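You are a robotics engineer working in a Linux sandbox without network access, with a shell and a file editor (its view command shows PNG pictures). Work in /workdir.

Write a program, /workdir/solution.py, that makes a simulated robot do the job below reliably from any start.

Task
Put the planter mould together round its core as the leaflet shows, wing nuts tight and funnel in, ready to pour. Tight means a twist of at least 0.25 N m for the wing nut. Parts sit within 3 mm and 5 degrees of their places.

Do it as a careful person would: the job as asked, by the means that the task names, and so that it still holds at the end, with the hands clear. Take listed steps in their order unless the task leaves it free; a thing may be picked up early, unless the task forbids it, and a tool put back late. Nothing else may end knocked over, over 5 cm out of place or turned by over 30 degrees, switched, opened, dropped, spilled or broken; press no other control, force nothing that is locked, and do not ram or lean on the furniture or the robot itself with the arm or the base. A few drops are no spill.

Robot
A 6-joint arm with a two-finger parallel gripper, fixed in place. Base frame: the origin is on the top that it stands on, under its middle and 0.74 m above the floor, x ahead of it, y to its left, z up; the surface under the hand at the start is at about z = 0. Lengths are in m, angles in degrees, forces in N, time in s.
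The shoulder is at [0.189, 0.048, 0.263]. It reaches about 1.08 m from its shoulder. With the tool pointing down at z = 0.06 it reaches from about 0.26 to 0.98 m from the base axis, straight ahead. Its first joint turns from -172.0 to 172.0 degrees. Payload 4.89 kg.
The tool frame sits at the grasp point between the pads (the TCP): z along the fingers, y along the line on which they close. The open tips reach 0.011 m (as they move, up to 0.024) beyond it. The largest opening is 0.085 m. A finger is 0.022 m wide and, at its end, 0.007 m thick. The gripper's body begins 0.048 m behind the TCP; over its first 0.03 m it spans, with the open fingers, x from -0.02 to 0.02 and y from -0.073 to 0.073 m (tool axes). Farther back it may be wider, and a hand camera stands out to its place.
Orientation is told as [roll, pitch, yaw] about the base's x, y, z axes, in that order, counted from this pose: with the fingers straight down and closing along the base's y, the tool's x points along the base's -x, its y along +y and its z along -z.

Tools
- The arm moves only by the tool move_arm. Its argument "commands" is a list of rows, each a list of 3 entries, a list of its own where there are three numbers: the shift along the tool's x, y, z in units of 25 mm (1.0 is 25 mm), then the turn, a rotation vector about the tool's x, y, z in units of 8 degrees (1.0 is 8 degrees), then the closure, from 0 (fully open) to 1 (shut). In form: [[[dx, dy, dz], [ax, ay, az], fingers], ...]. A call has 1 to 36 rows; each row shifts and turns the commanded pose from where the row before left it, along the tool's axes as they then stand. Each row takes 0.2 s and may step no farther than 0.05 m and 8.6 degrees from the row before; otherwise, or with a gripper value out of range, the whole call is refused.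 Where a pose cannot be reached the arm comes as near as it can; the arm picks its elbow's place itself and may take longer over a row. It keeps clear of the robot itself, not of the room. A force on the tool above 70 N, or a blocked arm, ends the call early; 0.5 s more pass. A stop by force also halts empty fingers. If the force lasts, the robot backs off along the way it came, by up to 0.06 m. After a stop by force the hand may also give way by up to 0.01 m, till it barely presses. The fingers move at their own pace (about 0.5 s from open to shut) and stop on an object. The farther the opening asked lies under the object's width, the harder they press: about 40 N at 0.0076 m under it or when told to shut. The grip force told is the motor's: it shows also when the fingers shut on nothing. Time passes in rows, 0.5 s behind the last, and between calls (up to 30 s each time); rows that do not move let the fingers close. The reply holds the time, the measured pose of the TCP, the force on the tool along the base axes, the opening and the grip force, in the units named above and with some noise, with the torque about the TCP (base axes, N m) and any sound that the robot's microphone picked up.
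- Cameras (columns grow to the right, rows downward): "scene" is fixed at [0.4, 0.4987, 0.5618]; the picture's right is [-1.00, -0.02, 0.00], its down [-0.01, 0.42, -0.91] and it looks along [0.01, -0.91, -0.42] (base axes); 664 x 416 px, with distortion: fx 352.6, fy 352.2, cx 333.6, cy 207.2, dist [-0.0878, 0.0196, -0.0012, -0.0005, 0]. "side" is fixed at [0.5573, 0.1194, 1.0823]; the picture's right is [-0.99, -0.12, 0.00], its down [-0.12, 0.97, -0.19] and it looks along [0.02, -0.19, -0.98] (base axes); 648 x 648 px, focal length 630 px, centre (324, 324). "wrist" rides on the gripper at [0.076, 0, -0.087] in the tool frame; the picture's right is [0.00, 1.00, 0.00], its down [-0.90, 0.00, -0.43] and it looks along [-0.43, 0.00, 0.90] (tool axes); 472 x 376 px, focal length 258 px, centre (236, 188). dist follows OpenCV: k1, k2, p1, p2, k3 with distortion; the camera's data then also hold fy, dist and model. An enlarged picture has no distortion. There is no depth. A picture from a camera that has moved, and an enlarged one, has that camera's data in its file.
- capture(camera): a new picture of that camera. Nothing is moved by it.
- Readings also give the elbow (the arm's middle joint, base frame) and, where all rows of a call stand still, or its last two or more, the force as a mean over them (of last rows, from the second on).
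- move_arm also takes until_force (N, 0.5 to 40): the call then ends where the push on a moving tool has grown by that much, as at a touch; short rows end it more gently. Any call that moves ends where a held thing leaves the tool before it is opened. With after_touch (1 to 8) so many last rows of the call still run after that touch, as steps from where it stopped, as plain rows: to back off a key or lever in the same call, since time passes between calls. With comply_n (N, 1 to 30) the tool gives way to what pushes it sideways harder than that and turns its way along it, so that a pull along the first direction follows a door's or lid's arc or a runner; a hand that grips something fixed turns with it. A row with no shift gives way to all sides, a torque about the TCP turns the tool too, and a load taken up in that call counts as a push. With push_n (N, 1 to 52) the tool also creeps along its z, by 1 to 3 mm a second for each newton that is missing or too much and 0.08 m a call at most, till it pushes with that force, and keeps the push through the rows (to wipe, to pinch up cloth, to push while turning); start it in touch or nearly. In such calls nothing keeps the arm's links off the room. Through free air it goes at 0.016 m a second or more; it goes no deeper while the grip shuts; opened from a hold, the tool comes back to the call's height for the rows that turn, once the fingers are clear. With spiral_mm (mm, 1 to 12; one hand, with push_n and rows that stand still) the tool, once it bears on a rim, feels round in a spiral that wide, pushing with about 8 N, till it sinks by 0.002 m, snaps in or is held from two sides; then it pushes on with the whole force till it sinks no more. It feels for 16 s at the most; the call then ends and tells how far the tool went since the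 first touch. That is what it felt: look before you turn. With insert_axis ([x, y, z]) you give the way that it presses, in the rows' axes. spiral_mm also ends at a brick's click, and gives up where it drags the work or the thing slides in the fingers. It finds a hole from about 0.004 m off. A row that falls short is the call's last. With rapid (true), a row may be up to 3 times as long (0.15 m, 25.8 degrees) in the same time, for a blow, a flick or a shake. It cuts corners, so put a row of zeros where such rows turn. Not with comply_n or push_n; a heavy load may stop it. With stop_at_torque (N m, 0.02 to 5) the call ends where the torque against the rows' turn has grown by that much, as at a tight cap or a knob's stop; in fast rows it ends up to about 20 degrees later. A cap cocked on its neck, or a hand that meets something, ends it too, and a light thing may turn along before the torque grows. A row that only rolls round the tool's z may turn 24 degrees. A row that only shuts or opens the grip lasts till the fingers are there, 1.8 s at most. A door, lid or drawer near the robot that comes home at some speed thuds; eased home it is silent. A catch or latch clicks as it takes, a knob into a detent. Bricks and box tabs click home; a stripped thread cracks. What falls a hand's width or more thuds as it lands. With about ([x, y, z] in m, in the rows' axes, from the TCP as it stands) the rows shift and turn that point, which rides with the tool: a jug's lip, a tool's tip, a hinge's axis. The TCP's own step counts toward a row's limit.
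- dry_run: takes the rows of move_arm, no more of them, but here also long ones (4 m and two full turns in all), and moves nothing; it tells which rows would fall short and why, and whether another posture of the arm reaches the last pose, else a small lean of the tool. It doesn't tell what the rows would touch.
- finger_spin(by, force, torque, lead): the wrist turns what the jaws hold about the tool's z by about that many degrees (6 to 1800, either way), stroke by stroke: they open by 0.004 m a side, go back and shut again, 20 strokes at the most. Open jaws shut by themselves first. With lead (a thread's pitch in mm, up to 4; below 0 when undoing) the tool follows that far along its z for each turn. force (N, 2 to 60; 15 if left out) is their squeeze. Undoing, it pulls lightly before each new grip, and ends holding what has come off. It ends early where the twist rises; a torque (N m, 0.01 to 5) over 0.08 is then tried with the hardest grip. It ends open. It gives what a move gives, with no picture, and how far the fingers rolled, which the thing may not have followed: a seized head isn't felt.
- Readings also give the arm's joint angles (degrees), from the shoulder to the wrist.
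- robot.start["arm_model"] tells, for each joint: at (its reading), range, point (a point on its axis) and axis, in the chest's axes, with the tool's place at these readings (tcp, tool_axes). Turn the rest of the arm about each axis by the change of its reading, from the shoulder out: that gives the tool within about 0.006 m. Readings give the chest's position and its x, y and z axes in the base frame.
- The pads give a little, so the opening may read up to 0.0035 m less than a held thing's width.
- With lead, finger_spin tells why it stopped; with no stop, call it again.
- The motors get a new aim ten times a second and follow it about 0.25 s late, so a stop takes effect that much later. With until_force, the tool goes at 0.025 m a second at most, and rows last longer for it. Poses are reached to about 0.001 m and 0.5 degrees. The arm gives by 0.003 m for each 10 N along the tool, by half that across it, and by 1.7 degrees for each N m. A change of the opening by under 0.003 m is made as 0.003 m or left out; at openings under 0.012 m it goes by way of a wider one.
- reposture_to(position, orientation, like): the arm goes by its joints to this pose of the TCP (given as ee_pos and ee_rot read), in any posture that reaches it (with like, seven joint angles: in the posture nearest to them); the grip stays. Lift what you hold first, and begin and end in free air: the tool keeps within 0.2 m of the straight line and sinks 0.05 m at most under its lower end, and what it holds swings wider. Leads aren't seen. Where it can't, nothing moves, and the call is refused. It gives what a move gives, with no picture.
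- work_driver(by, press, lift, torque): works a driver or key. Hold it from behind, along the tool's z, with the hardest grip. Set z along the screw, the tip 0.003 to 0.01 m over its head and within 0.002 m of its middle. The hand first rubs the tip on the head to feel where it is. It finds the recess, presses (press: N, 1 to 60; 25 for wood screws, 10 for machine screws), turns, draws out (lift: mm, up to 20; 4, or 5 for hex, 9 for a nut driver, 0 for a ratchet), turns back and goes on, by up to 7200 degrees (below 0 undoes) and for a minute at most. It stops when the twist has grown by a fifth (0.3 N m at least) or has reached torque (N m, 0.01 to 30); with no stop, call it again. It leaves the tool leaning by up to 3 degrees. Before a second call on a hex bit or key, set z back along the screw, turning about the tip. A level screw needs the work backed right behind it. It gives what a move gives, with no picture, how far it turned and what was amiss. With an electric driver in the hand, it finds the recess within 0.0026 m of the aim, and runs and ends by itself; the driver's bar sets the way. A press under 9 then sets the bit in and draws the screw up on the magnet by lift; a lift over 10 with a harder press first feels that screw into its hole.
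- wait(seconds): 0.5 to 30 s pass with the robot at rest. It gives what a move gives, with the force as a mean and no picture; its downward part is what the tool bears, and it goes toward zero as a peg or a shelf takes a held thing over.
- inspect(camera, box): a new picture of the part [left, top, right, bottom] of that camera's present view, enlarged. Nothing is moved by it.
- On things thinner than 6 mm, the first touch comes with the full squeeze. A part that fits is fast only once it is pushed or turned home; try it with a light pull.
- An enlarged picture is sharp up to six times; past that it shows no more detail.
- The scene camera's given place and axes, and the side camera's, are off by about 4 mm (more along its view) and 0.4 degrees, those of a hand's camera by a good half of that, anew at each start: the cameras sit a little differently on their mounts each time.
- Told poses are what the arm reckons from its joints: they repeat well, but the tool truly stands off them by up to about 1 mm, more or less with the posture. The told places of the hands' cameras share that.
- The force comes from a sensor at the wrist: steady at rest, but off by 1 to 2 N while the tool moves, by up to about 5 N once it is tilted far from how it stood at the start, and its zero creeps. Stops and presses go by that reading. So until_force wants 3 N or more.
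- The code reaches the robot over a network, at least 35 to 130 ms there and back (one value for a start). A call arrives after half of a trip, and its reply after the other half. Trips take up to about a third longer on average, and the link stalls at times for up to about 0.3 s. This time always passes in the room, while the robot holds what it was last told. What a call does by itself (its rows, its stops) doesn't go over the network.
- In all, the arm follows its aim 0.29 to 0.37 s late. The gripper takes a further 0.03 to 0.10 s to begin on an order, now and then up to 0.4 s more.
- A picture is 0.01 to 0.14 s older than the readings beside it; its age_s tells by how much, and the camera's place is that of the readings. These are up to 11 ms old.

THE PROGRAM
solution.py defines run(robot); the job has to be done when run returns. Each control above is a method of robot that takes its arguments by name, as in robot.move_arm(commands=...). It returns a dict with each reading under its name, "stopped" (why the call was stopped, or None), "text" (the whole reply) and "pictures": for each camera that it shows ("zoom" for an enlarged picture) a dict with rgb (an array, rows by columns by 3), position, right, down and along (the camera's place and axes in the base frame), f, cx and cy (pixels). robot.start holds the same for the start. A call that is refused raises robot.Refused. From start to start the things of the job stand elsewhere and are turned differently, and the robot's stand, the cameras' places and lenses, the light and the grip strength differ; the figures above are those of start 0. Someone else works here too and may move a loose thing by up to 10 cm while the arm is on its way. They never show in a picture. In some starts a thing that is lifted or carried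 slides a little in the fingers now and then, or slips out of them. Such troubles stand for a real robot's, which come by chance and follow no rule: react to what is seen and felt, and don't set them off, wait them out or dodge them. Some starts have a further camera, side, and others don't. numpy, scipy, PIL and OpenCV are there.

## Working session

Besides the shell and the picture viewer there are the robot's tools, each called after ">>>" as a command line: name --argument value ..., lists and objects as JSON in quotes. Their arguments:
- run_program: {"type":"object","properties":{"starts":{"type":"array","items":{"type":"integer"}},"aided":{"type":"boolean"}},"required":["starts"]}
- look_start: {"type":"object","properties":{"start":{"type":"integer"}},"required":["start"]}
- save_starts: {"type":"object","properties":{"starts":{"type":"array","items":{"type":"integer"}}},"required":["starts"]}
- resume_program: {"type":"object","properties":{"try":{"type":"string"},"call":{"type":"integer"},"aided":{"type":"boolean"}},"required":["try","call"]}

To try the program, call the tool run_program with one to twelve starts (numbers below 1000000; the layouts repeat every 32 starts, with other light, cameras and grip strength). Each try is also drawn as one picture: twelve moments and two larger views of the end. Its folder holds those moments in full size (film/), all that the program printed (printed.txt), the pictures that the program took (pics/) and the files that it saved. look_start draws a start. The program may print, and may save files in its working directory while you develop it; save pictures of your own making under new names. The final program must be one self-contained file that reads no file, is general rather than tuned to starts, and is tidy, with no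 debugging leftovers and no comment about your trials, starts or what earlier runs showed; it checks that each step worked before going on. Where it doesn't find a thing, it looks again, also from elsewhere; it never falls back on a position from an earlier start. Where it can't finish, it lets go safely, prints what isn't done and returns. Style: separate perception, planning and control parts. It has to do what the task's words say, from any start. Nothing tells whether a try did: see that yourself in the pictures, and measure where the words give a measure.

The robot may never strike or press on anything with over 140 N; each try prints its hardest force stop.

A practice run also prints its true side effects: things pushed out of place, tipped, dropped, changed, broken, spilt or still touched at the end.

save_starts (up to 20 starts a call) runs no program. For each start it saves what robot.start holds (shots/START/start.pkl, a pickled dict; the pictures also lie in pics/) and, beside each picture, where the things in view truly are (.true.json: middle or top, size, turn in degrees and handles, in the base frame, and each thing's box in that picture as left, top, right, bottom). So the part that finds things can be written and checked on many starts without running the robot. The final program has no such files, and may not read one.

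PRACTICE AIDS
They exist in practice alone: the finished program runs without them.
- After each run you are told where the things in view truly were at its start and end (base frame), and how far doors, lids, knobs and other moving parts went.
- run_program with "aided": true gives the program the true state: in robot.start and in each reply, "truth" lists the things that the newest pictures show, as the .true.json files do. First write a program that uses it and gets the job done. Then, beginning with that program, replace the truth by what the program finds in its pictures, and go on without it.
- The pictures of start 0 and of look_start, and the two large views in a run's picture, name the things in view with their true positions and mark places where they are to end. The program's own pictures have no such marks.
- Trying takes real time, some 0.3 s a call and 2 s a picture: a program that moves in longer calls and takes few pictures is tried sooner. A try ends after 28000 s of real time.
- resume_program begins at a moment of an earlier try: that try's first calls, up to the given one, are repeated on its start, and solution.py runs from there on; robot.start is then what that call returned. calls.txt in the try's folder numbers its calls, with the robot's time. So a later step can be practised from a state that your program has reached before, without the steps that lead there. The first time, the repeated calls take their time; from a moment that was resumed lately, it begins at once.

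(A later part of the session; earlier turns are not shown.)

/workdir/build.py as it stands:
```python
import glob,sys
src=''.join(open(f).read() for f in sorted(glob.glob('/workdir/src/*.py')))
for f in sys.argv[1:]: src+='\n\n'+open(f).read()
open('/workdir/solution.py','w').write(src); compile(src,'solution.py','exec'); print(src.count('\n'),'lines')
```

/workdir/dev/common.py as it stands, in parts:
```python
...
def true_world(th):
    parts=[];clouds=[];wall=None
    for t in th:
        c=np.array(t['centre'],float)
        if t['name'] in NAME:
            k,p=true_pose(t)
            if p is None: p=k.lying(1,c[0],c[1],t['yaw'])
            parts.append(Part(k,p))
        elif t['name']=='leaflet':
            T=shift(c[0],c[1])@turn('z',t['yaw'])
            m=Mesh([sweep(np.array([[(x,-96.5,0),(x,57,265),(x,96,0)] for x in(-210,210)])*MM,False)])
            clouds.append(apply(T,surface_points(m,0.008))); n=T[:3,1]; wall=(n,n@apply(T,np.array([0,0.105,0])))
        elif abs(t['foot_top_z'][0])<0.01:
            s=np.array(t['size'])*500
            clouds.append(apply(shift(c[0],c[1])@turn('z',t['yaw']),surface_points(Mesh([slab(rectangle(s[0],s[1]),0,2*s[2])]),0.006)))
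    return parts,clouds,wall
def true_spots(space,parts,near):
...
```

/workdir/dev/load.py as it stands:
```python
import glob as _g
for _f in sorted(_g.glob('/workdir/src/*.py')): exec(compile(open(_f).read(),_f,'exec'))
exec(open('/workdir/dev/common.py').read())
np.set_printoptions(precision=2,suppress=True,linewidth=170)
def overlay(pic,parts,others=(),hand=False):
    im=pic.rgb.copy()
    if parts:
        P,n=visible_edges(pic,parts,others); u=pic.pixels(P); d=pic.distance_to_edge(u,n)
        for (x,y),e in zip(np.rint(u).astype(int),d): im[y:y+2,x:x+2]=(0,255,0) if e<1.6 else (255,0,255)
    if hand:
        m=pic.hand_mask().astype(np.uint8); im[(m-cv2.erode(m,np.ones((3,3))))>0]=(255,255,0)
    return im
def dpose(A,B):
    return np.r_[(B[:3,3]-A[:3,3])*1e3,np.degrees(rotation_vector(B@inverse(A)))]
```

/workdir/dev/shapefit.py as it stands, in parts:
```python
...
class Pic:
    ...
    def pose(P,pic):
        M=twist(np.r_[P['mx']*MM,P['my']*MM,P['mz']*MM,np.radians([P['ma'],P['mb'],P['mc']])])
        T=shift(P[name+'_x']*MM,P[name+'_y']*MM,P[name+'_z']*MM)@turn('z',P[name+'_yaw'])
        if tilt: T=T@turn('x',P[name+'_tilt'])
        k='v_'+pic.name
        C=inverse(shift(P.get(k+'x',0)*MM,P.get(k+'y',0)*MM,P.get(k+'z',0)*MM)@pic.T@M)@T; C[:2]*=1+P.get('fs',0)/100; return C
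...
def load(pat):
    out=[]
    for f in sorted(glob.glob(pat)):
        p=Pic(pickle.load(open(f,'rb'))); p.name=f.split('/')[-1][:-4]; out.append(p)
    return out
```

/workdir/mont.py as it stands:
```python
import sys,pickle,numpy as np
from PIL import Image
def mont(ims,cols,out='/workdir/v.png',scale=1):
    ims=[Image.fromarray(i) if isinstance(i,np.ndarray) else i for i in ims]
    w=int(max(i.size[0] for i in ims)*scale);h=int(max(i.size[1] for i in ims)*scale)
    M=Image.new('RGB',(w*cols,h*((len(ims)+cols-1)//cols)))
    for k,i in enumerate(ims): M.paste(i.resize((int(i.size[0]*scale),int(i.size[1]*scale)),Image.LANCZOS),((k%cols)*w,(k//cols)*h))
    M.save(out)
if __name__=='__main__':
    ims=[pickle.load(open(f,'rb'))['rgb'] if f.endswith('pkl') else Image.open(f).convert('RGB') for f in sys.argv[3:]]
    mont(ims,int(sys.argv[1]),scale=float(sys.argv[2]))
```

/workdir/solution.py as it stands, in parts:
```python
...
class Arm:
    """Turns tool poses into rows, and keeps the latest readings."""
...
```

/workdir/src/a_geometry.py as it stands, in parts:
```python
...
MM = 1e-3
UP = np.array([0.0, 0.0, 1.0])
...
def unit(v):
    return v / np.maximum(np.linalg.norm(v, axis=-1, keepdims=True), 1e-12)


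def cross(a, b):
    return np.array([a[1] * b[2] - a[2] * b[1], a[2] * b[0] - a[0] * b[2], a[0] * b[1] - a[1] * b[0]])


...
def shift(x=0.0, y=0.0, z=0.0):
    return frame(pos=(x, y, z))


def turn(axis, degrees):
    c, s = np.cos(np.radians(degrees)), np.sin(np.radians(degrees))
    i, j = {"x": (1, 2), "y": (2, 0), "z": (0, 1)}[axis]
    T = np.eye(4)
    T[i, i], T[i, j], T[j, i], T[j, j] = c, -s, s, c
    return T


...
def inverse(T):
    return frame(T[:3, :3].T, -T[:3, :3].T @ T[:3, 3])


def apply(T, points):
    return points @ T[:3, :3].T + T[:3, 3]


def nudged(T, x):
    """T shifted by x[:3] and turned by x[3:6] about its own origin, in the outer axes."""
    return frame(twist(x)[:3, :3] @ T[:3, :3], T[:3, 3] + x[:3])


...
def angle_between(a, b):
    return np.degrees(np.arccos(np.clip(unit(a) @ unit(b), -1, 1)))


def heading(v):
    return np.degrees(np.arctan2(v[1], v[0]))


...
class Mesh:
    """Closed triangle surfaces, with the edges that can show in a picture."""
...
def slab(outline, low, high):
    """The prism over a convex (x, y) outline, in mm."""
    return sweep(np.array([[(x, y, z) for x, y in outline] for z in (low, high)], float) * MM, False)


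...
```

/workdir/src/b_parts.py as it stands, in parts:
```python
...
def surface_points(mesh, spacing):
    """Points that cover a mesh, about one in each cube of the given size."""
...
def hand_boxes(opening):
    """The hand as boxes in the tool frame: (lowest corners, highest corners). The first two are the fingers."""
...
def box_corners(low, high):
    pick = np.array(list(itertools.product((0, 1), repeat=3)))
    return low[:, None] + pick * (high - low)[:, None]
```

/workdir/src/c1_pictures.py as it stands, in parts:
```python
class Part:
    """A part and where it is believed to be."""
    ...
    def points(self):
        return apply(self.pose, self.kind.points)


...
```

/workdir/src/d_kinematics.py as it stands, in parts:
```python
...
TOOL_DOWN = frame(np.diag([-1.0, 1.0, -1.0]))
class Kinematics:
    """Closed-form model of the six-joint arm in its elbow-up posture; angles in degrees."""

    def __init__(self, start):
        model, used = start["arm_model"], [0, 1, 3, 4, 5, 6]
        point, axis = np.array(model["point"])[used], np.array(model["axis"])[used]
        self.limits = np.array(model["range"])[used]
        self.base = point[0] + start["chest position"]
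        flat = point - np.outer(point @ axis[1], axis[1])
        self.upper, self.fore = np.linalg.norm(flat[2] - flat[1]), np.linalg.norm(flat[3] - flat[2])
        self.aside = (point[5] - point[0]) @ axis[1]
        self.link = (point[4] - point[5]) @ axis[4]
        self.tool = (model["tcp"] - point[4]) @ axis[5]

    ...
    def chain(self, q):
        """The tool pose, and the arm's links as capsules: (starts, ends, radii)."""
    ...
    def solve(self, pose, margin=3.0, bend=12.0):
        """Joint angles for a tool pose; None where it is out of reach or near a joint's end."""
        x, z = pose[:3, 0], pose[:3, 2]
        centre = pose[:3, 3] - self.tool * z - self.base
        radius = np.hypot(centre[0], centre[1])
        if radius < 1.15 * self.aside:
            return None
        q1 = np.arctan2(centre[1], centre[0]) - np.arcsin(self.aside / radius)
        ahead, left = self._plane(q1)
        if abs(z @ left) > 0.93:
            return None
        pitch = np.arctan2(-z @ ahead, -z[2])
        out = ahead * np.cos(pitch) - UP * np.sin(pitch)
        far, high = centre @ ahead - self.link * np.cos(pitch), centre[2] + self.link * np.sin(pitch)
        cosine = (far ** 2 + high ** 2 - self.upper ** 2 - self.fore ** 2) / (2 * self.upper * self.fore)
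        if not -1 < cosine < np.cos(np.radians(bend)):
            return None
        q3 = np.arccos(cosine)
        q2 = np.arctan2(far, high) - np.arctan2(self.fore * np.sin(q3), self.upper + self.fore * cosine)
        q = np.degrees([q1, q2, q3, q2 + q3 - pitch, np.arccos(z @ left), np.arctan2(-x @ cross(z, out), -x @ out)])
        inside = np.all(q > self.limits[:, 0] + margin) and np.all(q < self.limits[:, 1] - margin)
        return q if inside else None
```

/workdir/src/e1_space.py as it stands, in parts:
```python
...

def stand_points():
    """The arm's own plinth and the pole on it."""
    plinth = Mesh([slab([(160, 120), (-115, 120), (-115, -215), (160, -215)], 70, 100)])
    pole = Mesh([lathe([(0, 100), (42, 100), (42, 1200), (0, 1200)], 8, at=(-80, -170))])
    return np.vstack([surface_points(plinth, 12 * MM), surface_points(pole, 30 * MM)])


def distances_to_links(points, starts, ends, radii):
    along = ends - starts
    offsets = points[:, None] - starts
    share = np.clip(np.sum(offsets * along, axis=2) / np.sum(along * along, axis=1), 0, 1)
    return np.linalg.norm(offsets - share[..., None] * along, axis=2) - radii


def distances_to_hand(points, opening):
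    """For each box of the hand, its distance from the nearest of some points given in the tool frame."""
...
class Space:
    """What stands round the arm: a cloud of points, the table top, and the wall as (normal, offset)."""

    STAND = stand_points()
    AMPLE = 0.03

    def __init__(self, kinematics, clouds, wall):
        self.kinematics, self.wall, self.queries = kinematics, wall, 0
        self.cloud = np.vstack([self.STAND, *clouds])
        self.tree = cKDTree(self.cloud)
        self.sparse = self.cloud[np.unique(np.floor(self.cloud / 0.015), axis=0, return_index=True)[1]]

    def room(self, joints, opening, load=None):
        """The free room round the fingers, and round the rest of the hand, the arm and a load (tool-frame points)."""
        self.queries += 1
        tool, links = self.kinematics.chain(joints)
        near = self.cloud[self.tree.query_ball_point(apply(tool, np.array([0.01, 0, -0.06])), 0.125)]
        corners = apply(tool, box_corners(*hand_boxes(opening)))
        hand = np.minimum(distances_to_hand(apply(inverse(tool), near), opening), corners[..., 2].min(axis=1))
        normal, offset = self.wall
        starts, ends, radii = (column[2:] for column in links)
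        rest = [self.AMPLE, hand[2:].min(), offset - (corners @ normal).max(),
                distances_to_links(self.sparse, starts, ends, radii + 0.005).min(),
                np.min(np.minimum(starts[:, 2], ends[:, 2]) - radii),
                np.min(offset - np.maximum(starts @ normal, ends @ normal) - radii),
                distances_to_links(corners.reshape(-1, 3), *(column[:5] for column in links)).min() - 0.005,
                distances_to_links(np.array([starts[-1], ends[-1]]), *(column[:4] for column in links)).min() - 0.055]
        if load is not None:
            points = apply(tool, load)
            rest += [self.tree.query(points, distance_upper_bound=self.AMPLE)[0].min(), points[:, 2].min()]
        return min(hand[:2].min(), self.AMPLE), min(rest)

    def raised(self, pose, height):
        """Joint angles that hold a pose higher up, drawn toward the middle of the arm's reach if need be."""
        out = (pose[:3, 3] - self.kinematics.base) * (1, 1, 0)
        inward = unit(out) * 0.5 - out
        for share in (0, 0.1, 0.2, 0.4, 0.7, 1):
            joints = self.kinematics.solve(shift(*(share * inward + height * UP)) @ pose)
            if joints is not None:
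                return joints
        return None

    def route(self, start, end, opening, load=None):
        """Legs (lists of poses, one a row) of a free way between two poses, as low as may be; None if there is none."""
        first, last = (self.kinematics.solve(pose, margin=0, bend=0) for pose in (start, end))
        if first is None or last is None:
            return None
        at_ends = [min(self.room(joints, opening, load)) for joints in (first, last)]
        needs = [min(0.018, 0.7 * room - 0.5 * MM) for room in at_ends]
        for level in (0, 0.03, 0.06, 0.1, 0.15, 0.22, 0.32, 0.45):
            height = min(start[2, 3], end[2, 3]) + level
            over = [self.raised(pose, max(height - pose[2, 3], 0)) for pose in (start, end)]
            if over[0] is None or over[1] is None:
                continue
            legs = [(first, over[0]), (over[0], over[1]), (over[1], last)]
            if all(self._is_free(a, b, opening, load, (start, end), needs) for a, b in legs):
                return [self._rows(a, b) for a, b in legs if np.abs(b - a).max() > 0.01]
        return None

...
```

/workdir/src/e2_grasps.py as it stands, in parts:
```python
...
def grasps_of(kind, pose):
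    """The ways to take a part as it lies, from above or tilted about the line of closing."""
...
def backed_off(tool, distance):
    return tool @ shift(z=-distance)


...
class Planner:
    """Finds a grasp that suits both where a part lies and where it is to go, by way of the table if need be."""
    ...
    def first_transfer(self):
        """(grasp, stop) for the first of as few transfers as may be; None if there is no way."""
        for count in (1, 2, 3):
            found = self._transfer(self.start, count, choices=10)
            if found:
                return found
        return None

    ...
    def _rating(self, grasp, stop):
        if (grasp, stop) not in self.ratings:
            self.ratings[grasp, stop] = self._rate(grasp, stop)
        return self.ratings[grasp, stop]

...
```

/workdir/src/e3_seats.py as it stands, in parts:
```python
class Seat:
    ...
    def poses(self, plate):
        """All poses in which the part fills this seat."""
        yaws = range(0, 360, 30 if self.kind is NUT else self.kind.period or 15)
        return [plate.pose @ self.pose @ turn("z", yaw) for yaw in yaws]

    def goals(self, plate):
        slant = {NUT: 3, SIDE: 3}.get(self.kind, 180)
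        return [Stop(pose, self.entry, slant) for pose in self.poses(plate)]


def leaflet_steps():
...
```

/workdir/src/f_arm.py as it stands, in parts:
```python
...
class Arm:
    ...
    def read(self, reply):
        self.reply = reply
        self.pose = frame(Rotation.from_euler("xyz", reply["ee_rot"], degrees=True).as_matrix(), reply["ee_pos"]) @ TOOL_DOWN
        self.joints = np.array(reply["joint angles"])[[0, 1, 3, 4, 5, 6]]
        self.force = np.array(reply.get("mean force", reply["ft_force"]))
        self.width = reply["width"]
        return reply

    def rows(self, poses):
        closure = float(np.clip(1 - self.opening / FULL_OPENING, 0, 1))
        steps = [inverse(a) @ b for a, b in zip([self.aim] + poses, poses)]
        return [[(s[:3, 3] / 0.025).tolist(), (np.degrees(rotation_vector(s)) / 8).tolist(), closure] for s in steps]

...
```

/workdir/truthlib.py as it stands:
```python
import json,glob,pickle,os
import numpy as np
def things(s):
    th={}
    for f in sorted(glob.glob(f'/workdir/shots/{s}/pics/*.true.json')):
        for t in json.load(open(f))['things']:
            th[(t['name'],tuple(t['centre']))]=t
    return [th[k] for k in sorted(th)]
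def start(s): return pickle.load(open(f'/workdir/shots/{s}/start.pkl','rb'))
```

```bash
cd /workdir; sed -i 's/parts=\[\];clouds=\[\];wall=None/parts=[];clouds=[];wall=(np.array([1.,0,0]),5.)/' dev/common.py
cat > t.py <<'E'
exec(open('dev/load.py').read())
for s in (2,6):
  K=Kinematics(start(s)); parts,clouds,wall=true_world(things(s)); allp=[Part(p.kind,p.pose) for p in parts]
  plate=[p for p in parts if p.kind is PLATE][0]; print(wall)
  for step in leaflet_steps():
    for seat,part in zip(step,[p for p in parts if p.kind is step[0].kind]):
      sp=Space(K,clouds+[p.points for p in parts if p is not part],wall); spots=true_spots(sp,allp,part.centre); pl=Planner(sp,part,seat.goals(plate),spots)
      r=pl.first_transfer()
      if r is None: print('fail',spots,sp.queries,part.centre,[ (round(g.slant),pl._rating(g,pl.start) is not None) for g in pl.start.grasps[::6]])
      else:
        g,goal=r; a=shift(z=.025)@part.pose@g.tool; b=shift(z=goal.entry+.008)@goal.pose@g.tool; load=apply(inverse(g.tool),part.kind.points[::3])
        if sp.route(a,b,g.pinch.width,load) is None:
            qa,qb=K.solve(a),K.solve(b); print(part.kind.name,qa,qb,np.array(sp.room(qa,g.pinch.width,load))*1e3,np.array(sp.room(qb,g.pinch.width,load))*1e3)
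            for lv in (0.1,0.22):
              oa,ob=sp.raised(a,lv),sp.raised(b,lv)
              for x,y in((qa,oa),(oa,ob),(ob,qb)): print(np.array([min(sp.room(x+(y-x)*k/10,g.pinch.width,load)) for k in range(11)]).round(3)*1e3)
      part.pose=seat.poses(plate)[0]
E
timeout 100 python3 t.py
```

```text
(array([ 1.  , -0.02,  0.  ]), np.float64(0.689458891036119))
side piece [-102.     46.01   76.56  122.57   90.    -32.  ] [-97.91  22.4  103.13 125.53  90.   -63.91] [30. 25.] [30.   12.13]
[25. 30. 30. 30. 30. 28. 25. 23. 20. 17. 15.]
[15.  9.  4.  3.  4.  4.  5.  8. 12. 18. 25.]
[25. 25. 23. 20. 19. 17. 15. 14. 13. 13. 12.]
[25. 30. 30. 28. 24. 19. 15. 11.  8.  5.  2.]
[ 2. -0.  2.  2.  2.  6.  8. 14. 20. 22. 23.]
[23. 23. 23. 23. 24. 22. 19. 16. 14. 13. 12.]
wing nut [ -53.85   51.14  120.    195.58  142.1  -119.94] [-59.66  33.1  124.65 134.33 124.17 127.62] [26.6  18.54] [8.43 8.  ]
[19. 19. 19. 19. 19. 19. 19. 19. 19. 19. 19.]
[19. 24.  4. -5.  3. 30. 30. 30. 30. 30. 30.]
[30. 30. 30. 30. 30. 30. 30. 30. 28. 18.  8.]
[19. 19. 19. 19. 19. 19. 19. 19. 19. 19. 19.]
[19. 24.  4. -5.  3. 30. 30. 30. 30. 30. 30.]
[30. 30. 30. 30. 30. 30. 30. 30. 30. 28.  8.]
fail [array([ 0.34, -0.4 ]), array([ 0.24, -0.34]), array([ 0.36, -0.5 ])] 414 [ 0.4  -0.44  0.01] [(157, False), (151, False), (109, True), (103, True), (97, True), (91, True), (85, True), (43, False), (37, False)]
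(array([ 1.  , -0.02,  0.  ]), np.float64(0.6552298567671423))
foot piece [-97.22  10.57 155.67 166.24  90.   111.28] [-89.11  33.52 109.77 143.29  90.   159.39] [30.    6.01] [24.    8.12]
[6. 6. 5. 6. 8. 6. 5. 6. 5. 7. 8.]
[ 8. 12. 23. 29. 30. 21. 16. 14.  9.  4. 26.]
[26. 24. 21. 20. 20. 20. 20. 20. 21. 17.  8.]
[ 6.  5.  8.  7.  8. 11.  9.  9.  6.  5.  7.]
[ 7. 11. 22. 30. 30. 30. 30. 30. 30. 30. 30.]
[30. 30. 30. 30. 28. 14. 11. 12. 14. 18.  8.]
```

```bash
cd /workdir; cat > dev/probe_dry.py <<'E'
import pickle
def run(robot):
    arm=Arm(robot); K=Kinematics(robot.start); q0=K.solve(arm.pose); out=[]
    def P(az,r,z,roll=0,tilt=0,side=0): return shift(*K.base[:2])@turn('z',az)@shift(r,0,z)@turn('y',tilt)@turn('x',side)@TOOL_DOWN@turn('z',roll)
    def sweep_(name,poses):
        qs=[K.solve(p,margin=0,bend=0) for p in poses]
        if qs[0] is None: return
        n=next((i for i,q in enumerate(qs) if q is None),len(qs)); poses=poses[:n]
        mid=K.solve(P(qs[0][0]+15,0.5,0.35)); 
        pre=[K.chain(q0+(mid-q0)*k/4)[0] for k in range(1,5)]+[K.chain(mid+(qs[0]-mid)*k/3)[0] for k in range(1,3)]
        try: r=robot.dry_run(commands=arm.rows(pre+poses))
        except robot.Refused as e: out.append((name,poses,'refused '+str(e))); return
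        out.append((name,poses,r.get('would fall short'),r['text']))
    for r in (0.3,0.4,0.55,0.7,0.85):
        for z in (0.03,0.15,0.3):
            sweep_(('az-',r,z),[P(a,r,z) for a in np.arange(-60,-150,-3.)])
            sweep_(('az+',r,z),[P(a,r,z) for a in np.arange(90,180,3.)])
    for az in (-80,-60,-40,-20,0,20,45,70,90):
        for z in (0.03,0.08):
            for roll in (0,90,170): sweep_(('in',az,z,roll),[P(az,r,z,roll) for r in np.arange(0.40,0.1,-0.01)])
    pickle.dump(out,open('dry.pkl','wb')); print(len(out)); print(out[0][2:])
E
python3 build.py dev/probe_dry.py
```

```text
965 lines
```

>>> run_program --starts '[0]' --aided true

```text
start 0: the program ran to its end; ended at 9 s after 84 calls; force stops 0; side effects: none; picture: runs/009_start0/film.png
truly, at the start (base frame, m): clamping plate middle [0.614, -0.204, 0.066], turned 82.0 degrees; foot piece middle [0.791, -0.193, 0.017], turned -179.0 degrees; core middle [0.866, -0.092, 0.03], turned -7.0 degrees; side piece middle [0.342, -0.252, 0.033], turned 16.0 degrees; side piece middle [0.211, -0.025, 0.033], turned 162.0 degrees; side piece middle [0.448, -0.378, 0.033], turned 126.0 degrees; side piece middle [0.426, 0.017, 0.033], turned 2.0 degrees; collar middle [0.789, -0.344, 0.017], turned -177.0 degrees; clamp bar middle [0.218, -0.342, 0.007], turned 57.0 degrees; sprue funnel middle [0.911, -0.227, 0.024], turned 151.0 degrees; wing nut middle [0.484, -0.116, 0.008], turned -96.0 degrees; wing nut middle [0.429, -0.289, 0.008], turned -22.0 degrees; leaflet middle [0.554, -0.532, 0.133], turned -178.0 degrees; plaster planter middle [0.13, -0.55, 0.026], turned 180.0 degrees
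truly, at the end (base frame, m): clamping plate middle [0.614, -0.204, 0.066], turned 82.0 degrees; foot piece middle [0.791, -0.193, 0.017], turned -179.0 degrees; core middle [0.866, -0.092, 0.03], turned -7.0 degrees; side piece middle [0.342, -0.252, 0.033], turned 16.0 degrees; side piece middle [0.211, -0.025, 0.033], turned 162.0 degrees; side piece middle [0.448, -0.378, 0.033], turned 126.0 degrees; side piece middle [0.426, 0.017, 0.033], turned 2.0 degrees; collar middle [0.789, -0.344, 0.017], turned -177.0 degrees; clamp bar middle [0.218, -0.342, 0.007], turned 57.0 degrees; sprue funnel middle [0.911, -0.227, 0.024], turned 151.0 degrees; wing nut middle [0.484, -0.116, 0.008], turned -96.0 degrees; wing nut middle [0.429, -0.289, 0.008], turned -22.0 degrees; leaflet middle [0.554, -0.532, 0.133], turned -178.0 degrees; plaster planter middle [0.13, -0.55, 0.026], turned 180.0 degrees
84
("row 15, 16, 17, 18, 19, 20, 21, 22, 23, 24, 25, 26, 27, 28, 29, 30, 31, 32, 33, 34 (row 15: the arm would meet the robot's body; short by 0.008 m and 2.0 degrees; no clear posture reaches the last pose from here)", "would fall short: row 15, 16, 17, 18, 19, 20, 21, 22, 23, 24, 25, 26, 27, 28, 29, 30, 31, 32, 33, 34 (row 15: the arm would meet the robot's body; short by 0.008 m and 2.0 degrees; no clear posture reaches the last pose from here)")
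```

```bash
cd /workdir; cat > t.py <<'E'
exec(open('dev/load.py').read())
import re
K=Kinematics(start(0)); D=pickle.load(open('runs/009_start0/dry.pkl','rb'))
S=Space.STAND; pl=S[S[:,2]<0.1001]; po=S[S[:,2]>0.1001]
for name,poses,short,*_ in D:
    if not short: 
        k=len(poses)-1; why='ok'
    else:
        m=re.search(r'\(row (\d+): ([^;]*)',short); k=int(m[1])-7; why=m[2][-22:]
    if k<0: print(name,'early',k,why); continue
    q=K.solve(poses[k],0,0); tool,links=K.chain(q)
    d=distances_to_links(po,*links).min(0); e=distances_to_links(pl,*links).min(0)
    loc=lambda P:distances_to_hand(apply(inverse(tool),P),0.0853).min()*1e3
    c=apply(tool,box_corners(*hand_boxes(0.0853))).reshape(-1,3)
    hs=distances_to_links(c,*(x[:5] for x in links)).min(0); ws=distances_to_links(np.array([links[0][-1],links[1][-1]]),*(x[:4] for x in links)).min()-0.044
    if name[0]=='in': print(name[1:],why[-6:],'r%.2f'%np.linalg.norm((tool[:3,3]-K.base)[:2]),'q3 %.0f'%q[2],'plinth %.0f'%loc(pl),'self %.0f(%d) %.0f'%(hs.min()*1e3,hs.argmin(),ws*1e3))
    else: print(name,why[-6:],q[:3].round(),'pole %.0f(%d) %.0f'%(d.min()*1e3,d.argmin(),loc(po)),'plinth %.0f'%loc(pl))
E
python3 t.py
```

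```text
('az-', 0.3, 0.03) s body [-111.   20.  157.] pole -14(5) 109 plinth 4
('az+', 0.3, 0.03) s body [126.  20. 157.] pole -26(1) 212 plinth 7
('az-', 0.3, 0.15) s body [-114.  -14.  150.] pole -15(5) 98 plinth 83
('az+', 0.3, 0.15) s body [ 78. -14. 150.] pole -9(3) 328 plinth 145
('az-', 0.3, 0.3) s body [-114.  -30.  133.] pole -19(5) 98 plinth 205
('az+', 0.3, 0.3) early -1  meet the robot's body
('az-', 0.4, 0.03) s body [-110.   24.  141.] pole -17(3) 140 plinth 88
('az+', 0.4, 0.03) s body [127.  24. 141.] pole -27(1) 305 plinth 91
('az-', 0.4, 0.15) s body [-110.    3.  136.] pole -14(4) 140 plinth 155
('az+', 0.4, 0.15) s body [124.   3. 136.] pole -23(1) 315 plinth 154
('az-', 0.4, 0.3) s body [-110.  -12.  123.] pole -12(4) 140 plinth 259
('az+', 0.4, 0.3) s body [ 82. -12. 123.] pole -5(3) 426 plinth 315
('az-', 0.55, 0.03) s body [-116.   34.  116.] pole -48(3) 230 plinth 225
('az+', 0.55, 0.03) s body [127.  34. 116.] pole -27(1) 456 plinth 241
('az-', 0.55, 0.15) s body [-110.   20.  113.] pole -16(4) 249 plinth 266
('az+', 0.55, 0.15) s body [127.  20. 113.] pole -27(1) 456 plinth 271
('az-', 0.55, 0.3) s body [-116.    9.  102.] pole -35(4) 230 plinth 356
('az+', 0.55, 0.3) s body [127.   9. 102.] pole -27(1) 456 plinth 365
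('az-', 0.7, 0.03) s body [-125.   47.   88.] pole -8(3) 353 plinth 340
('az+', 0.7, 0.03) s body [127.  47.  88.] pole -27(1) 605 plinth 393
('az-', 0.7, 0.15) s body [-116.   37.   85.] pole -33(3) 368 plinth 384
('az+', 0.7, 0.15) s body [127.  37.  85.] pole -27(1) 605 plinth 412
('az-', 0.7, 0.3) s body [-113.   29.   75.] pole -30(3) 374 plinth 463
('az+', 0.7, 0.3) s body [127.  29.  75.] pole -27(1) 605 plinth 479
('az-', 0.85, 0.03) s body [-150.   65.   50.] pole -40(2) 496 plinth 483
('az+', 0.85, 0.03) s body [126.  65.  50.] pole -25(1) 760 plinth 545
('az-', 0.85, 0.15) s body [-150.   58.   47.] pole -38(2) 496 plinth 499
('az+', 0.85, 0.15) s body [126.  58.  47.] pole -25(1) 760 plinth 559
('az-', 0.85, 0.3) s body [-150.   55.   29.] pole -36(2) 496 plinth 555
('az+', 0.85, 0.3) s body [126.  55.  29.] pole -25(1) 760 plinth 610
(-80, 0.03, 0) s body r0.28 q3 160 plinth 4 self 99(4) 117
(-80, 0.03, 90) s body r0.29 q3 158 plinth 0 self 109(4) 127
(-80, 0.03, 170) s body r0.27 q3 162 plinth 5 self 114(4) 106
(-80, 0.08, 0) s body r0.26 q3 161 plinth 13 self 78(1) 120
(-80, 0.08, 90) s body r0.27 q3 160 plinth 0 self 110(4) 131
(-80, 0.08, 170) s body r0.26 q3 161 plinth 7 self 106(1) 120
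(-60, 0.03, 0) s body r0.28 q3 160 plinth 4 self 99(4) 117
(-60, 0.03, 90) s body r0.28 q3 160 plinth 0 self 110(4) 117
(-60, 0.03, 170) s body r0.27 q3 162 plinth 2 self 114(4) 106
(-60, 0.08, 0) s body r0.26 q3 161 plinth 17 self 78(1) 120
(-60, 0.08, 90) s body r0.26 q3 161 plinth 0 self 104(1) 120
(-60, 0.08, 170) s body r0.26 q3 161 plinth 24 self 106(1) 120
(-40, 0.03, 0) s body r0.27 q3 162 plinth 24 self 99(4) 106
(-40, 0.03, 90) s body r0.28 q3 160 plinth 46 self 110(4) 117
(-40, 0.03, 170) s body r0.27 q3 162 plinth 49 self 114(4) 106
(-40, 0.08, 0) s body r0.26 q3 161 plinth 38 self 78(1) 120
(-40, 0.08, 90) s body r0.26 q3 161 plinth 32 self 104(1) 120
(-40, 0.08, 170) s body r0.26 q3 161 plinth 46 self 106(1) 120
(-20, 0.03, 0) s body r0.27 q3 162 plinth 58 self 99(4) 106
(-20, 0.03, 90) s body r0.27 q3 162 plinth 78 self 110(4) 106
(-20, 0.03, 170) s body r0.27 q3 162 plinth 95 self 114(4) 106
(-20, 0.08, 0) s body r0.26 q3 161 plinth 75 self 78(1) 120
(-20, 0.08, 90) s body r0.26 q3 161 plinth 70 self 104(1) 120
(-20, 0.08, 170) s body r0.26 q3 161 plinth 102 self 106(1) 120
(0, 0.03, 0) s body r0.27 q3 162 plinth 74 self 99(4) 106
(0, 0.03, 90) s body r0.27 q3 162 plinth 97 self 110(4) 106
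(0, 0.03, 170) s body r0.27 q3 162 plinth 111 self 114(4) 106
(0, 0.08, 0) s body r0.26 q3 161 plinth 85 self 78(1) 120
(0, 0.08, 90) s body r0.26 q3 161 plinth 87 self 104(1) 120
(0, 0.08, 170) s body r0.26 q3 161 plinth 115 self 106(1) 120
(20, 0.03, 0) s body r0.27 q3 162 plinth 58 self 99(4) 106
(20, 0.03, 90) s body r0.27 q3 162 plinth 78 self 110(4) 106
(20, 0.03, 170) s body r0.27 q3 162 plinth 95 self 114(4) 106
(20, 0.08, 0) s body r0.26 q3 161 plinth 75 self 78(1) 120
(20, 0.08, 90) s body r0.26 q3 161 plinth 69 self 104(1) 120
(20, 0.08, 170) s body r0.26 q3 161 plinth 93 self 106(1) 120
(45, 0.03, 0) s body r0.27 q3 162 plinth 18 self 99(4) 106
(45, 0.03, 90) s body r0.27 q3 162 plinth 41 self 110(4) 106
(45, 0.03, 170) s body r0.27 q3 162 plinth 56 self 114(4) 106
(45, 0.08, 0) s body r0.26 q3 161 plinth 55 self 78(1) 120
(45, 0.08, 90) s body r0.26 q3 161 plinth 32 self 104(1) 120
(45, 0.08, 170) s body r0.26 q3 161 plinth 69 self 106(1) 120
(70, 0.03, 0) s body r0.27 q3 162 plinth 38 self 99(4) 106
(70, 0.03, 90) s body r0.27 q3 162 plinth 58 self 110(4) 106
(70, 0.03, 170) s body r0.27 q3 162 plinth 74 self 114(4) 106
(70, 0.08, 0) s body r0.26 q3 161 plinth 64 self 78(1) 120
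(70, 0.08, 90) s body r0.26 q3 161 plinth 50 self 104(1) 120
(70, 0.08, 170) s body r0.26 q3 161 plinth 83 self 106(1) 120
(90, 0.03, 0) s body r0.27 q3 162 plinth 54 self 99(4) 106
(90, 0.03, 90) s body r0.28 q3 160 plinth 86 self 110(4) 117
(90, 0.03, 170) s body r0.27 q3 162 plinth 91 self 114(4) 106
(90, 0.08, 0) s body r0.26 q3 161 plinth 72 self 78(1) 120
(90, 0.08, 90) s body r0.26 q3 161 plinth 67 self 104(1) 120
(90, 0.08, 170) s body r0.26 q3 161 plinth 98 self 106(1) 120
```

```bash
cd /workdir; python3 - <<'E'
p='src/e1_space.py'; s=open(p).read()
a=s.index("def stand_points"); b=s.index("def distances_to_links")
s=s[:a]+'''PLINTH = surface_points(Mesh([slab([(165, 125), (-115, 125), (-115, -220), (165, -220)], 65, 105)]), 12 * MM)
POLE, POLE_RADIUS = np.array([-0.08, -0.17]), 0.046


'''+s[b:]
s=s.replace("    STAND = stand_points()\n","").replace("[self.STAND, *clouds]","[PLINTH, *clouds]")
s=s.replace('''        if load is not None:
            points''','''        if (distances_to_links(POLE[None], links[0][1:, :2], links[1][1:, :2] + 1e-6, links[2][1:]).min() < POLE_RADIUS
                or np.linalg.norm(corners[..., :2] - POLE, axis=2).min() < POLE_RADIUS + 0.02):
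            rest.append(0.0)
        if load is not None:
            points''')
s=s.replace('''    def raised(self, pose, height):
        """Joint angles that hold a pose higher up, drawn toward the middle of the arm's reach if need be."""
''','''    def raised(self, pose, height, upright):
        """Joint angles that hold a pose higher up, drawn toward the middle of the arm's reach if need be."""
        if upright:
            pose = nudged(pose, np.r_[0, 0, 0, unit(cross(UP, pose[:3, 2])) * np.radians(angle_between(pose[:3, 2], -UP))])
''')
s=s.replace('''        for level in (0, 0.03, 0.06, 0.1, 0.15, 0.22, 0.32, 0.45):
''','''        for level, upright in itertools.product((0, 0.03, 0.06, 0.1, 0.15, 0.22, 0.32, 0.45), (False, True)):
''').replace("max(height - pose[2, 3], 0)) for","max(height - pose[2, 3], 0), upright) for")
open(p,'w').write(s)
p='src/d_kinematics.py'; s=open(p).read()
s=s.replace('''        if not -1 < cosine < np.cos(np.radians(bend)):''','''        if not np.cos(np.radians(self.FOLDED - bend / 4)) < cosine < np.cos(np.radians(bend)):''')
s=s.replace('''angles in degrees."""

    def __init__(self, start):''','''angles in degrees."""

    FOLDED = 160.5

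    def __init__(self, start):''')
open(p,'w').write(s)
E
(timeout 280 python3 t_plan.py $(seq 0 2 31) > o1.txt & timeout 280 python3 t_plan.py $(seq 1 2 31) > o2.txt; wait); sort -n o1.txt o2.txt | sed 's/wing:0>0 5[46]>4[13] /w2/g; s/wing:5[46]>4[13] /w1/g'
```

```text
0 8s side:40>40 |w2|w2
1 7s foot:10>10 |side:5>5 |w1|w2
2 7s side:FAIL(r0.93)|w1|wing:FAIL(r0.56)
3 5s side:5>5 |w2|w2
4 8s core:30>30 NOROUTE |side:5>5 |w2NOROUTE NOROUTE |w2
5 6s foot:5>5 NOROUTE |core:20>20 |clam:FAIL(r0.60)|wing:8>8 54>43 |w2
6 14s foot:NOROUTE |wing:0>0 NOROUTE 56>41 |w2NOROUTE NOROUTE |funn:30>33 
7 10s foot:15>15 |core:5>5 |side:FAIL(r0.95)|w1|wing:16>16 56>41 |funn:0>63 
8 5s side:10>10 |wing:14>14 54>43 |w1
9 7s core:15>15 |side:10>10 |wing:6>6 56>41 |w1
10 6s foot:5>5 NOROUTE |core:35>35 |w2|w2
11 6s side:45>45 |wing:FAIL(r0.19)|w1|funn:5>5 
12 13s core:50>50 NOROUTE |side:FAIL(r0.79)|w2|w2
13 7s core:25>25 |w1|wing:12>12 56>41 
14 8s core:30>30 |w2|w2
15 8s clam:15>15 |w2NOROUTE |w2NOROUTE |funn:10>10 
16 4s coll:10>10 NOROUTE |wing:FAIL(r0.95)|w1
17 6s side:FAIL(r0.24)|side:0>0 |w2|w2NOROUTE 
18 8s foot:20>20 NOROUTE |core:5>5 |w2|w2
19 6s foot:15>15 |core:15>15 |wing:FAIL(r0.81)|w2
20 8s foot:5>5 |core:10>10 |w2|w2
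21 6s foot:5>5 |w1|w1
22 5s side:FAIL(r0.22)|w2|w2|funn:25>25 
23 14s foot:10>10 |side:20>20 |wing:6>6 54>43 NOROUTE |wing:10>10 54>43 NOROUTE 
24 5s side:15>15 |wing:4>4 56>41 |w2|funn:5>5 
25 10s core:5>5 |side:FAIL(r0.60)|side:0>0 |w2|w2|funn:30>33 
26 6s foot:20>20 NOROUTE 15>15 NOROUTE |core:10>10 |wing:6>6 56>41 NOROUTE NOROUTE |wing:54>54 54>43 
27 5s wing:4>4 56>41 |w1
28 4s core:20>20 |w1|w2
29 8s w2|w2|funn:15>15 
30 7s side:5>5 |w2|wing:FAIL(r0.84)|funn:5>5 
31 4s core:5>5 |w1|w1
```

```bash
cd /workdir; cat >> dev/common.py <<'E'
def parts_of_room(sp,joints,opening,load=None):
    tool,links=sp.kinematics.chain(joints); corners=apply(tool,box_corners(*hand_boxes(opening))); n,o=sp.wall; s,e,r=(c[2:] for c in links)
    h=distances_to_hand(apply(inverse(tool),sp.cloud),opening)
    d=dict(fing=h[:2].min()+0.003,hand=h[2:].min(),htab=corners[2:,:,2].min(),hwall=o-(corners@n).max(),links=distances_to_links(sp.sparse,s,e,r+.005).min(),ltab=np.min(np.minimum(s[:,2],e[:,2])-r),lwall=np.min(o-np.maximum(s@n,e@n)-r),
      self=distances_to_links(corners.reshape(-1,3),*(c[:5] for c in links)).min()-.005,self2=distances_to_links(np.array([s[-1],e[-1]]),*(c[:4] for c in links)).min()-.055,
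      pole=0 if distances_to_links(POLE[None],links[0][1:,:2],links[1][1:,:2]+1e-6,links[2][1:]).min()<POLE_RADIUS else 1)
    if load is not None: d['load']=sp.tree.query(apply(tool,load))[0].min()
    k=min(d,key=d.get); return k,d[k]
def why(sp,g,stop):
    tool=stop.pose@g.tool; h=apply(tool,box_corners(*hand_boxes(g.pinch.opening)))[...,2]
    if h[2:].min()<.004: return 'table'
    for i,p in enumerate([tool,shift(z=stop.entry+.008)@tool,backed_off(tool,.02),backed_off(tool,.055)]):
        q=sp.kinematics.solve(p,6)
        if q is None: return 'ik%d'%i
        k,v=parts_of_room(sp,q,g.pinch.opening)
        if v<.004: return k+str(i)
    return 'ok' if g.fits else 'fits'
E
cat > t_plan.py <<'E'
exec(open('dev/load.py').read())
from collections import Counter
for s in (map(int,sys.argv[1:]) if sys.argv[1:] else range(32)):
    K=Kinematics(start(s)); parts,clouds,wall=true_world(things(s)); allp=[Part(p.kind,p.pose) for p in parts]
    plate=[p for p in parts if p.kind is PLATE][0]; out=[]; t0=time.time(); placed=[]
    for step in leaflet_steps():
        for seat in step:
            c=[p for p in parts if p.kind is seat.kind and p not in placed]
            if not c: out.append('none'); continue
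            txt=''
            for part in c:
                sp=Space(K,clouds+[p.points for p in parts if p is not part],wall)
                if Planner(sp,part,seat.goals(plate),true_spots(sp,allp,part.centre)).first_transfer(): break
            for n in range(4):
                sp=Space(K,clouds+[p.points for p in parts if p is not part],wall); spots=true_spots(sp,allp,part.centre)
                pl=Planner(sp,part,seat.goals(plate),spots); r=pl.first_transfer()
                if r is None:
                    txt+='FAIL(r%.2f az%.0f q%d spots%d) %s %s'%(np.linalg.norm((part.centre-K.base)[:2]),heading(part.centre-K.base),sp.queries,len(spots),dict(Counter(why(sp,g,pl.start) for g in pl.start.grasps)),dict(Counter(why(sp,g,o) for g in grasps_of(part.kind,part.kind.rests[0]) for o in pl.goals if g.slant<=o.slant))); part.pose=seat.poses(plate)[0]; break
                g,goal=r; a=part.pose@g.tool; b=goal.pose@g.tool
                ta,tb=angle_between(a[:3,2],-UP),angle_between(b[:3,2],-UP)
                A,B,load=shift(z=.025)@a,shift(z=goal.entry+.008)@b,apply(inverse(g.tool),part.kind.points[::3])
                if sp.route(A,B,g.pinch.width,load) is None:
                    qa,qb=K.solve(A),K.solve(B); oa,ob=sp.raised(A,.15,True),sp.raised(B,max(.15+A[2,3]-B[2,3],0),True)
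                    w=[min((parts_of_room(sp,x+(y-x)*k/10,g.pinch.width,load) for k in range(11)),key=lambda e:e[1]) for x,y in((qa,oa),(oa,ob),(ob,qb))] if oa is not None and ob is not None else []
                    txt+='%.0f>%.0f NOROUTE q%.0f>%.0f %s '%(ta,tb,qa[0],qb[0],' '.join('%s%.0f'%(k,v*1e3) for k,v in w))
                part.pose=goal.pose
                if goal.grasps is None: break
            placed.append(part)
            if txt: out.append(seat.kind.name[:4]+':'+txt)
    print(s,'%.0fs'%(time.time()-t0),'|'.join(out),flush=True)
E
cat > plan_all.sh <<'E'
(timeout 280 python3 t_plan.py $(seq 0 2 31) > o1.txt & timeout 280 python3 t_plan.py $(seq 1 2 31) > o2.txt; wait); sort -n o1.txt o2.txt | awk 'NF>2' | tr -d "'"; cat o1.txt o2.txt | wc -l
E
bash plan_all.sh
```

```text
2 18s side:FAIL(r0.93 az-64 q807 spots3) {ik0: 66, ok: 6, fits: 8, table: 2} {pole0: 4, hand0: 2}|wing:FAIL(r0.56 az-53 q413 spots3) {table: 8, links0: 8, ok: 34} {pole0: 66, ik0: 6}
4 13s core:30>30 NOROUTE q-68>-94 load1 self58 load8 |wing:54>43 NOROUTE q-115>-94 pole0 pole0 pole0 0>0 NOROUTE q-107>-101 pole0 pole0 load9 
5 11s foot:5>5 NOROUTE q-88>-81 load7 load49 load8 |clam:FAIL(r0.60 az-57 q14 spots3) {hand0: 14} {ok: 14, ik0: 14}
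6 22s foot:0>0 NOROUTE q-97>-89 load8 load50 load8 |wing:0>0 NOROUTE q-103>-82 pole0 pole0 htab40 |wing:54>43 NOROUTE q-115>-94 pole0 pole0 pole0 0>0 NOROUTE q-107>-89 pole0 pole0 load9 
7 19s side:FAIL(r0.95 az-63 q4052 spots3) {ik0: 49, fits: 10, table: 2, links3: 3, ok: 18} {ok: 2, fing0: 2, hand0: 2}
10 8s foot:5>5 NOROUTE q-73>-64 load14 load49 load8 
11 13s wing:FAIL(r0.19 az-2 q5 spots3) {table: 8, self0: 4, ik0: 37, links0: 1} {ok: 66, ik0: 6}
12 34s core:50>50 NOROUTE q-45>-78 self-17 self-17 load8 |side:FAIL(r0.91 az-68 q2289 spots3) {ok: 34, ik0: 35, fits: 8, table: 2, hand0: 3} {pole0: 4, hand0: 2}
15 10s wing:54>43 NOROUTE q-104>-69 pole0 links100 htab21 |wing:54>43 NOROUTE q-104>-69 pole0 links100 htab21 
16 9s coll:10>10 NOROUTE q88>61 pole0 pole0 load17 |wing:FAIL(r0.95 az81 q4 spots3) {table: 8, ik0: 38, links0: 4} {ok: 66, ik0: 6}
17 8s side:FAIL(r0.24 az-57 q52 spots3) {ik0: 58, fits: 10, table: 2, hand0: 12} {ok: 2, fing0: 2, ik0: 1, hand0: 1}|wing:54>43 NOROUTE q5>-42 self4 self90 htab21 
18 10s foot:20>20 NOROUTE q-72>-69 load1 load48 load21 
19 13s wing:FAIL(r0.59 az-53 q443 spots3) {table: 8, ik0: 16, ok: 22, hand0: 3, links0: 1} {pole0: 66, ik0: 6}
22 7s side:FAIL(r0.22 az-51 q25 spots3) {ik0: 67, fits: 4, table: 2, hand0: 9} {ok: 2, fing0: 2, hand0: 1, ik0: 1}
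23 20s wing:54>43 NOROUTE q-96>-103 pole0 pole0 htab21 |wing:0>0 NOROUTE q-105>-85 pole0 pole0 load9 
25 29s side:FAIL(r0.60 az-92 q3154 spots3) {pole0: 45, fits: 8, pole1: 6, table: 2, self0: 2, hand0: 2, ok: 17} {ok: 2, fing0: 2, hand0: 2}
26 11s foot:20>20 NOROUTE q-101>-105 pole0 pole0 pole0 15>15 NOROUTE q-106>-85 pole0 pole0 hand8 |wing:56>41 NOROUTE q-126>-96 pole0 pole0 pole0 0>0 NOROUTE q-109>-100 pole0 pole0 load9 
30 14s wing:FAIL(r0.84 az-57 q34 spots3) {table: 8, links0: 20, hand0: 18, ik0: 4} {ok: 66, ik0: 6}
32
```

```bash
cd /workdir; cat > t.py <<'E'
exec(open('dev/load.py').read())
import re
K=Kinematics(start(0)); D=pickle.load(open('runs/009_start0/dry.pkl','rb'))
for name,poses,short,*_ in D:
    if name[0]=='in' or not short: continue
    m=re.search(r'\(row (\d+): ([^;]*); short by ([\d.]+) m and ([\d.]+) deg',short); k=int(m[1])-7
    if k<0: continue
    q=K.solve(poses[k],0,0); q[0]+=float(m[4])*(1 if name[0]=='az-' else -1); tool,links=K.chain(q)
    d=distances_to_links(POLE[None],links[0][1:,:2],links[1][1:,:2]+1e-6,0*links[2][1:])[0]
    print(name,m[3],m[4],q[:3].round(1),(d[:6]*1e3).round(),'elbow z %.2f'%links[0][4][2])
E
python3 t.py
```

```text
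('az-', 0.3, 0.03) 0.008 2.0 [-108.5   19.7  156.6] [220. 226. 101.  87.  70. 213.] elbow z 0.66
('az+', 0.3, 0.03) 0.004 1.0 [125.5  19.7 156.6] [ 85.  94. 210. 292. 239. 216.] elbow z 0.66
('az-', 0.3, 0.15) 0.01 2.0 [-111.5  -13.9  150.2] [220. 294. 319.  80.  63. 202.] elbow z 0.68
('az+', 0.3, 0.15) 0.017 3.0 [ 75.5 -13.9 150.2] [200. 107.  97. 135. 368. 346.] elbow z 0.68
('az-', 0.3, 0.3) 0.012 2.0 [-111.5  -30.1  133.2] [220. 294. 429.  80.  63. 202.] elbow z 0.63
('az-', 0.4, 0.03) 0.005 1.0 [-108.6   24.3  140.6] [220. 219.  85.  79.  92. 218.] elbow z 0.65
('az+', 0.4, 0.03) 0.013 2.0 [125.4  24.3 140.6] [ 85.  94. 240. 315. 343. 319.] elbow z 0.65
('az-', 0.4, 0.15) 0.016 2.0 [-107.6    2.6  136.3] [220. 288. 203.  82.  96. 221.] elbow z 0.69
('az+', 0.4, 0.15) 0.024 3.0 [121.4   2.6 136.3] [ 93. 101. 108. 227. 357. 332.] elbow z 0.69
('az-', 0.4, 0.3) 0.024 3.0 [-106.6  -12.3  122.6] [220. 302. 306.  86.  99. 225.] elbow z 0.68
('az+', 0.4, 0.3) 0.01 2.0 [ 80.4 -12.3 122.6] [191. 104. 100. 149. 468. 444.] elbow z 0.68
('az-', 0.55, 0.03) 0.029 3.0 [-113.1   34.5  116.1] [220. 200.  69.  69. 226. 278.] elbow z 0.61
('az+', 0.55, 0.03) 0.02 2.0 [124.9  34.5 116.1] [ 86.  95. 306. 367. 499. 474.] elbow z 0.61
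('az-', 0.55, 0.15) 0.014 2.0 [-108.1   20.4  112.9] [220. 226.  98.  80. 236. 295.] elbow z 0.66
('az+', 0.55, 0.15) 0.012 1.0 [125.9  20.4 112.9] [ 84.  94. 214. 295. 495. 471.] elbow z 0.66
('az-', 0.55, 0.3) 0.017 2.0 [-114.1    9.1  101.9] [220. 244. 156.  59. 224. 275.] elbow z 0.68
('az+', 0.55, 0.3) 0.028 3.0 [123.9   9.1 101.9] [ 88.  97. 144. 248. 502. 478.] elbow z 0.68
('az-', 0.7, 0.03) 0.005 0.0 [-125.    47.3   88.2] [220. 155.  94.  94. 367. 374.] elbow z 0.55
('az+', 0.7, 0.03) 0.035 3.0 [124.   47.3  88.2] [ 88.  96. 380. 430. 654. 630.] elbow z 0.55
('az-', 0.7, 0.15) 0.023 2.0 [-114.    37.1   85.4] [220. 197.  73.  73. 377. 399.] elbow z 0.60
('az+', 0.7, 0.15) 0.027 2.0 [125.   37.1  85.4] [ 86.  95. 321. 380. 651. 626.] elbow z 0.60
('az-', 0.7, 0.3) 0.021 2.0 [-111.    29.    74.7] [220. 208.  70.  70. 381. 408.] elbow z 0.63
('az+', 0.7, 0.3) 0.021 2.0 [125.   29.   74.7] [ 86.  95. 272. 340. 651. 626.] elbow z 0.63
('az-', 0.85, 0.03) 0.004 0.0 [-150.1   65.2   50.4] [206.  61. 179. 195. 533. 511.] elbow z 0.44
('az+', 0.85, 0.03) 0.04 3.0 [122.9  65.2  50.4] [ 90.  98. 456. 499. 809. 785.] elbow z 0.44
('az-', 0.85, 0.15) 0.004 0.0 [-150.1   57.8   46.6] [206.  61. 153. 172. 533. 511.] elbow z 0.49
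('az+', 0.85, 0.15) 0.036 2.0 [123.9  57.8  46.6] [ 88.  97. 427. 472. 806. 781.] elbow z 0.49
('az-', 0.85, 0.3) 0.004 0.0 [-150.1   55.2   29.4] [206.  61. 143. 162. 533. 511.] elbow z 0.51
('az+', 0.85, 0.3) 0.033 2.0 [123.9  55.2  29.4] [ 88.  97. 416. 463. 806. 781.] elbow z 0.51
```

```bash
cd /workdir; cat > dev/probe_dry.py <<'E'
import pickle,re
def run(robot):
    arm=Arm(robot); K=Kinematics(robot.start); q0=K.solve(arm.pose); out=[]
    def P(az,r,z,roll=0,tilt=0,side=0): return shift(*K.base[:2])@turn('z',az)@shift(r,0,z)@turn('y',tilt)@turn('x',side)@TOOL_DOWN@turn('z',roll)
    def first_short(qs):
        mid=K.solve(P(qs[0][0]+15-np.sign(qs[0][0])*25,0.5,0.3))
        pre=[q0+(mid-q0)*k/4 for k in range(1,5)]+[np.r_[mid[0],qs[0][1:]]]
        r=robot.dry_run(commands=arm.rows([K.chain(q)[0] for q in pre+qs])).get('would fall short')
        return None if not r else int(re.search(r'\(row (\d+)',r)[1])-6
    for r in np.arange(0.3,0.93,0.05):
        for z,tilt,side in ((0.03,0,0),(0.14,0,0),(0.28,0,0),(0.03,40,0),(0.03,-40,0),(0.03,0,45),(0.03,0,-45)):
          for sign in ((-1,1) if tilt==side==0 else (-1,)):
            q=K.solve(P(0,r,z,0,tilt,side),0,0)
            if q is None: continue
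            A=sign*np.arange(70 if sign>0 else 90,160,3.); k=first_short([np.r_[a,q[1:]] for a in A])
            if k is None or k<1: out.append((r,z,tilt,side,q,None)); continue
            B=A[k-1]+sign*np.arange(0,3.3,0.25); j=first_short([np.r_[a,q[1:]] for a in B])
            out.append((r,z,tilt,side,q,None if j is None or j<1 else B[j-1]))
    pickle.dump(out,open('dry.pkl','wb')); print(len(out))
E
python3 build.py dev/probe_dry.py
```

```text
966 lines
```

>>> run_program --starts '[0]' --aided true

```text
start 0: the program ran to its end; ended at 24 s after 238 calls; force stops 0; side effects: none; picture: runs/010_start0/film.png
truly, at the start (base frame, m): clamping plate middle [0.614, -0.204, 0.066], turned 82.0 degrees; foot piece middle [0.791, -0.193, 0.017], turned -179.0 degrees; core middle [0.866, -0.092, 0.03], turned -7.0 degrees; side piece middle [0.342, -0.252, 0.033], turned 16.0 degrees; side piece middle [0.211, -0.025, 0.033], turned 162.0 degrees; side piece middle [0.448, -0.378, 0.033], turned 126.0 degrees; side piece middle [0.426, 0.017, 0.033], turned 2.0 degrees; collar middle [0.789, -0.344, 0.017], turned -177.0 degrees; clamp bar middle [0.218, -0.342, 0.007], turned 57.0 degrees; sprue funnel middle [0.911, -0.227, 0.024], turned 151.0 degrees; wing nut middle [0.484, -0.116, 0.008], turned -96.0 degrees; wing nut middle [0.429, -0.289, 0.008], turned -22.0 degrees; leaflet middle [0.554, -0.532, 0.133], turned -178.0 degrees; plaster planter middle [0.13, -0.55, 0.026], turned 180.0 degrees
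truly, at the end (base frame, m): clamping plate middle [0.614, -0.204, 0.066], turned 82.0 degrees; foot piece middle [0.791, -0.193, 0.017], turned -179.0 degrees; core middle [0.866, -0.092, 0.03], turned -7.0 degrees; side piece middle [0.342, -0.252, 0.033], turned 16.0 degrees; side piece middle [0.211, -0.025, 0.033], turned 162.0 degrees; side piece middle [0.448, -0.378, 0.033], turned 126.0 degrees; side piece middle [0.426, 0.017, 0.033], turned 2.0 degrees; collar middle [0.789, -0.344, 0.017], turned -177.0 degrees; clamp bar middle [0.218, -0.342, 0.007], turned 57.0 degrees; sprue funnel middle [0.911, -0.227, 0.024], turned 151.0 degrees; wing nut middle [0.484, -0.116, 0.008], turned -96.0 degrees; wing nut middle [0.429, -0.289, 0.008], turned -22.0 degrees; leaflet middle [0.554, -0.532, 0.133], turned -178.0 degrees; plaster planter middle [0.13, -0.55, 0.026], turned 180.0 degrees
122
```

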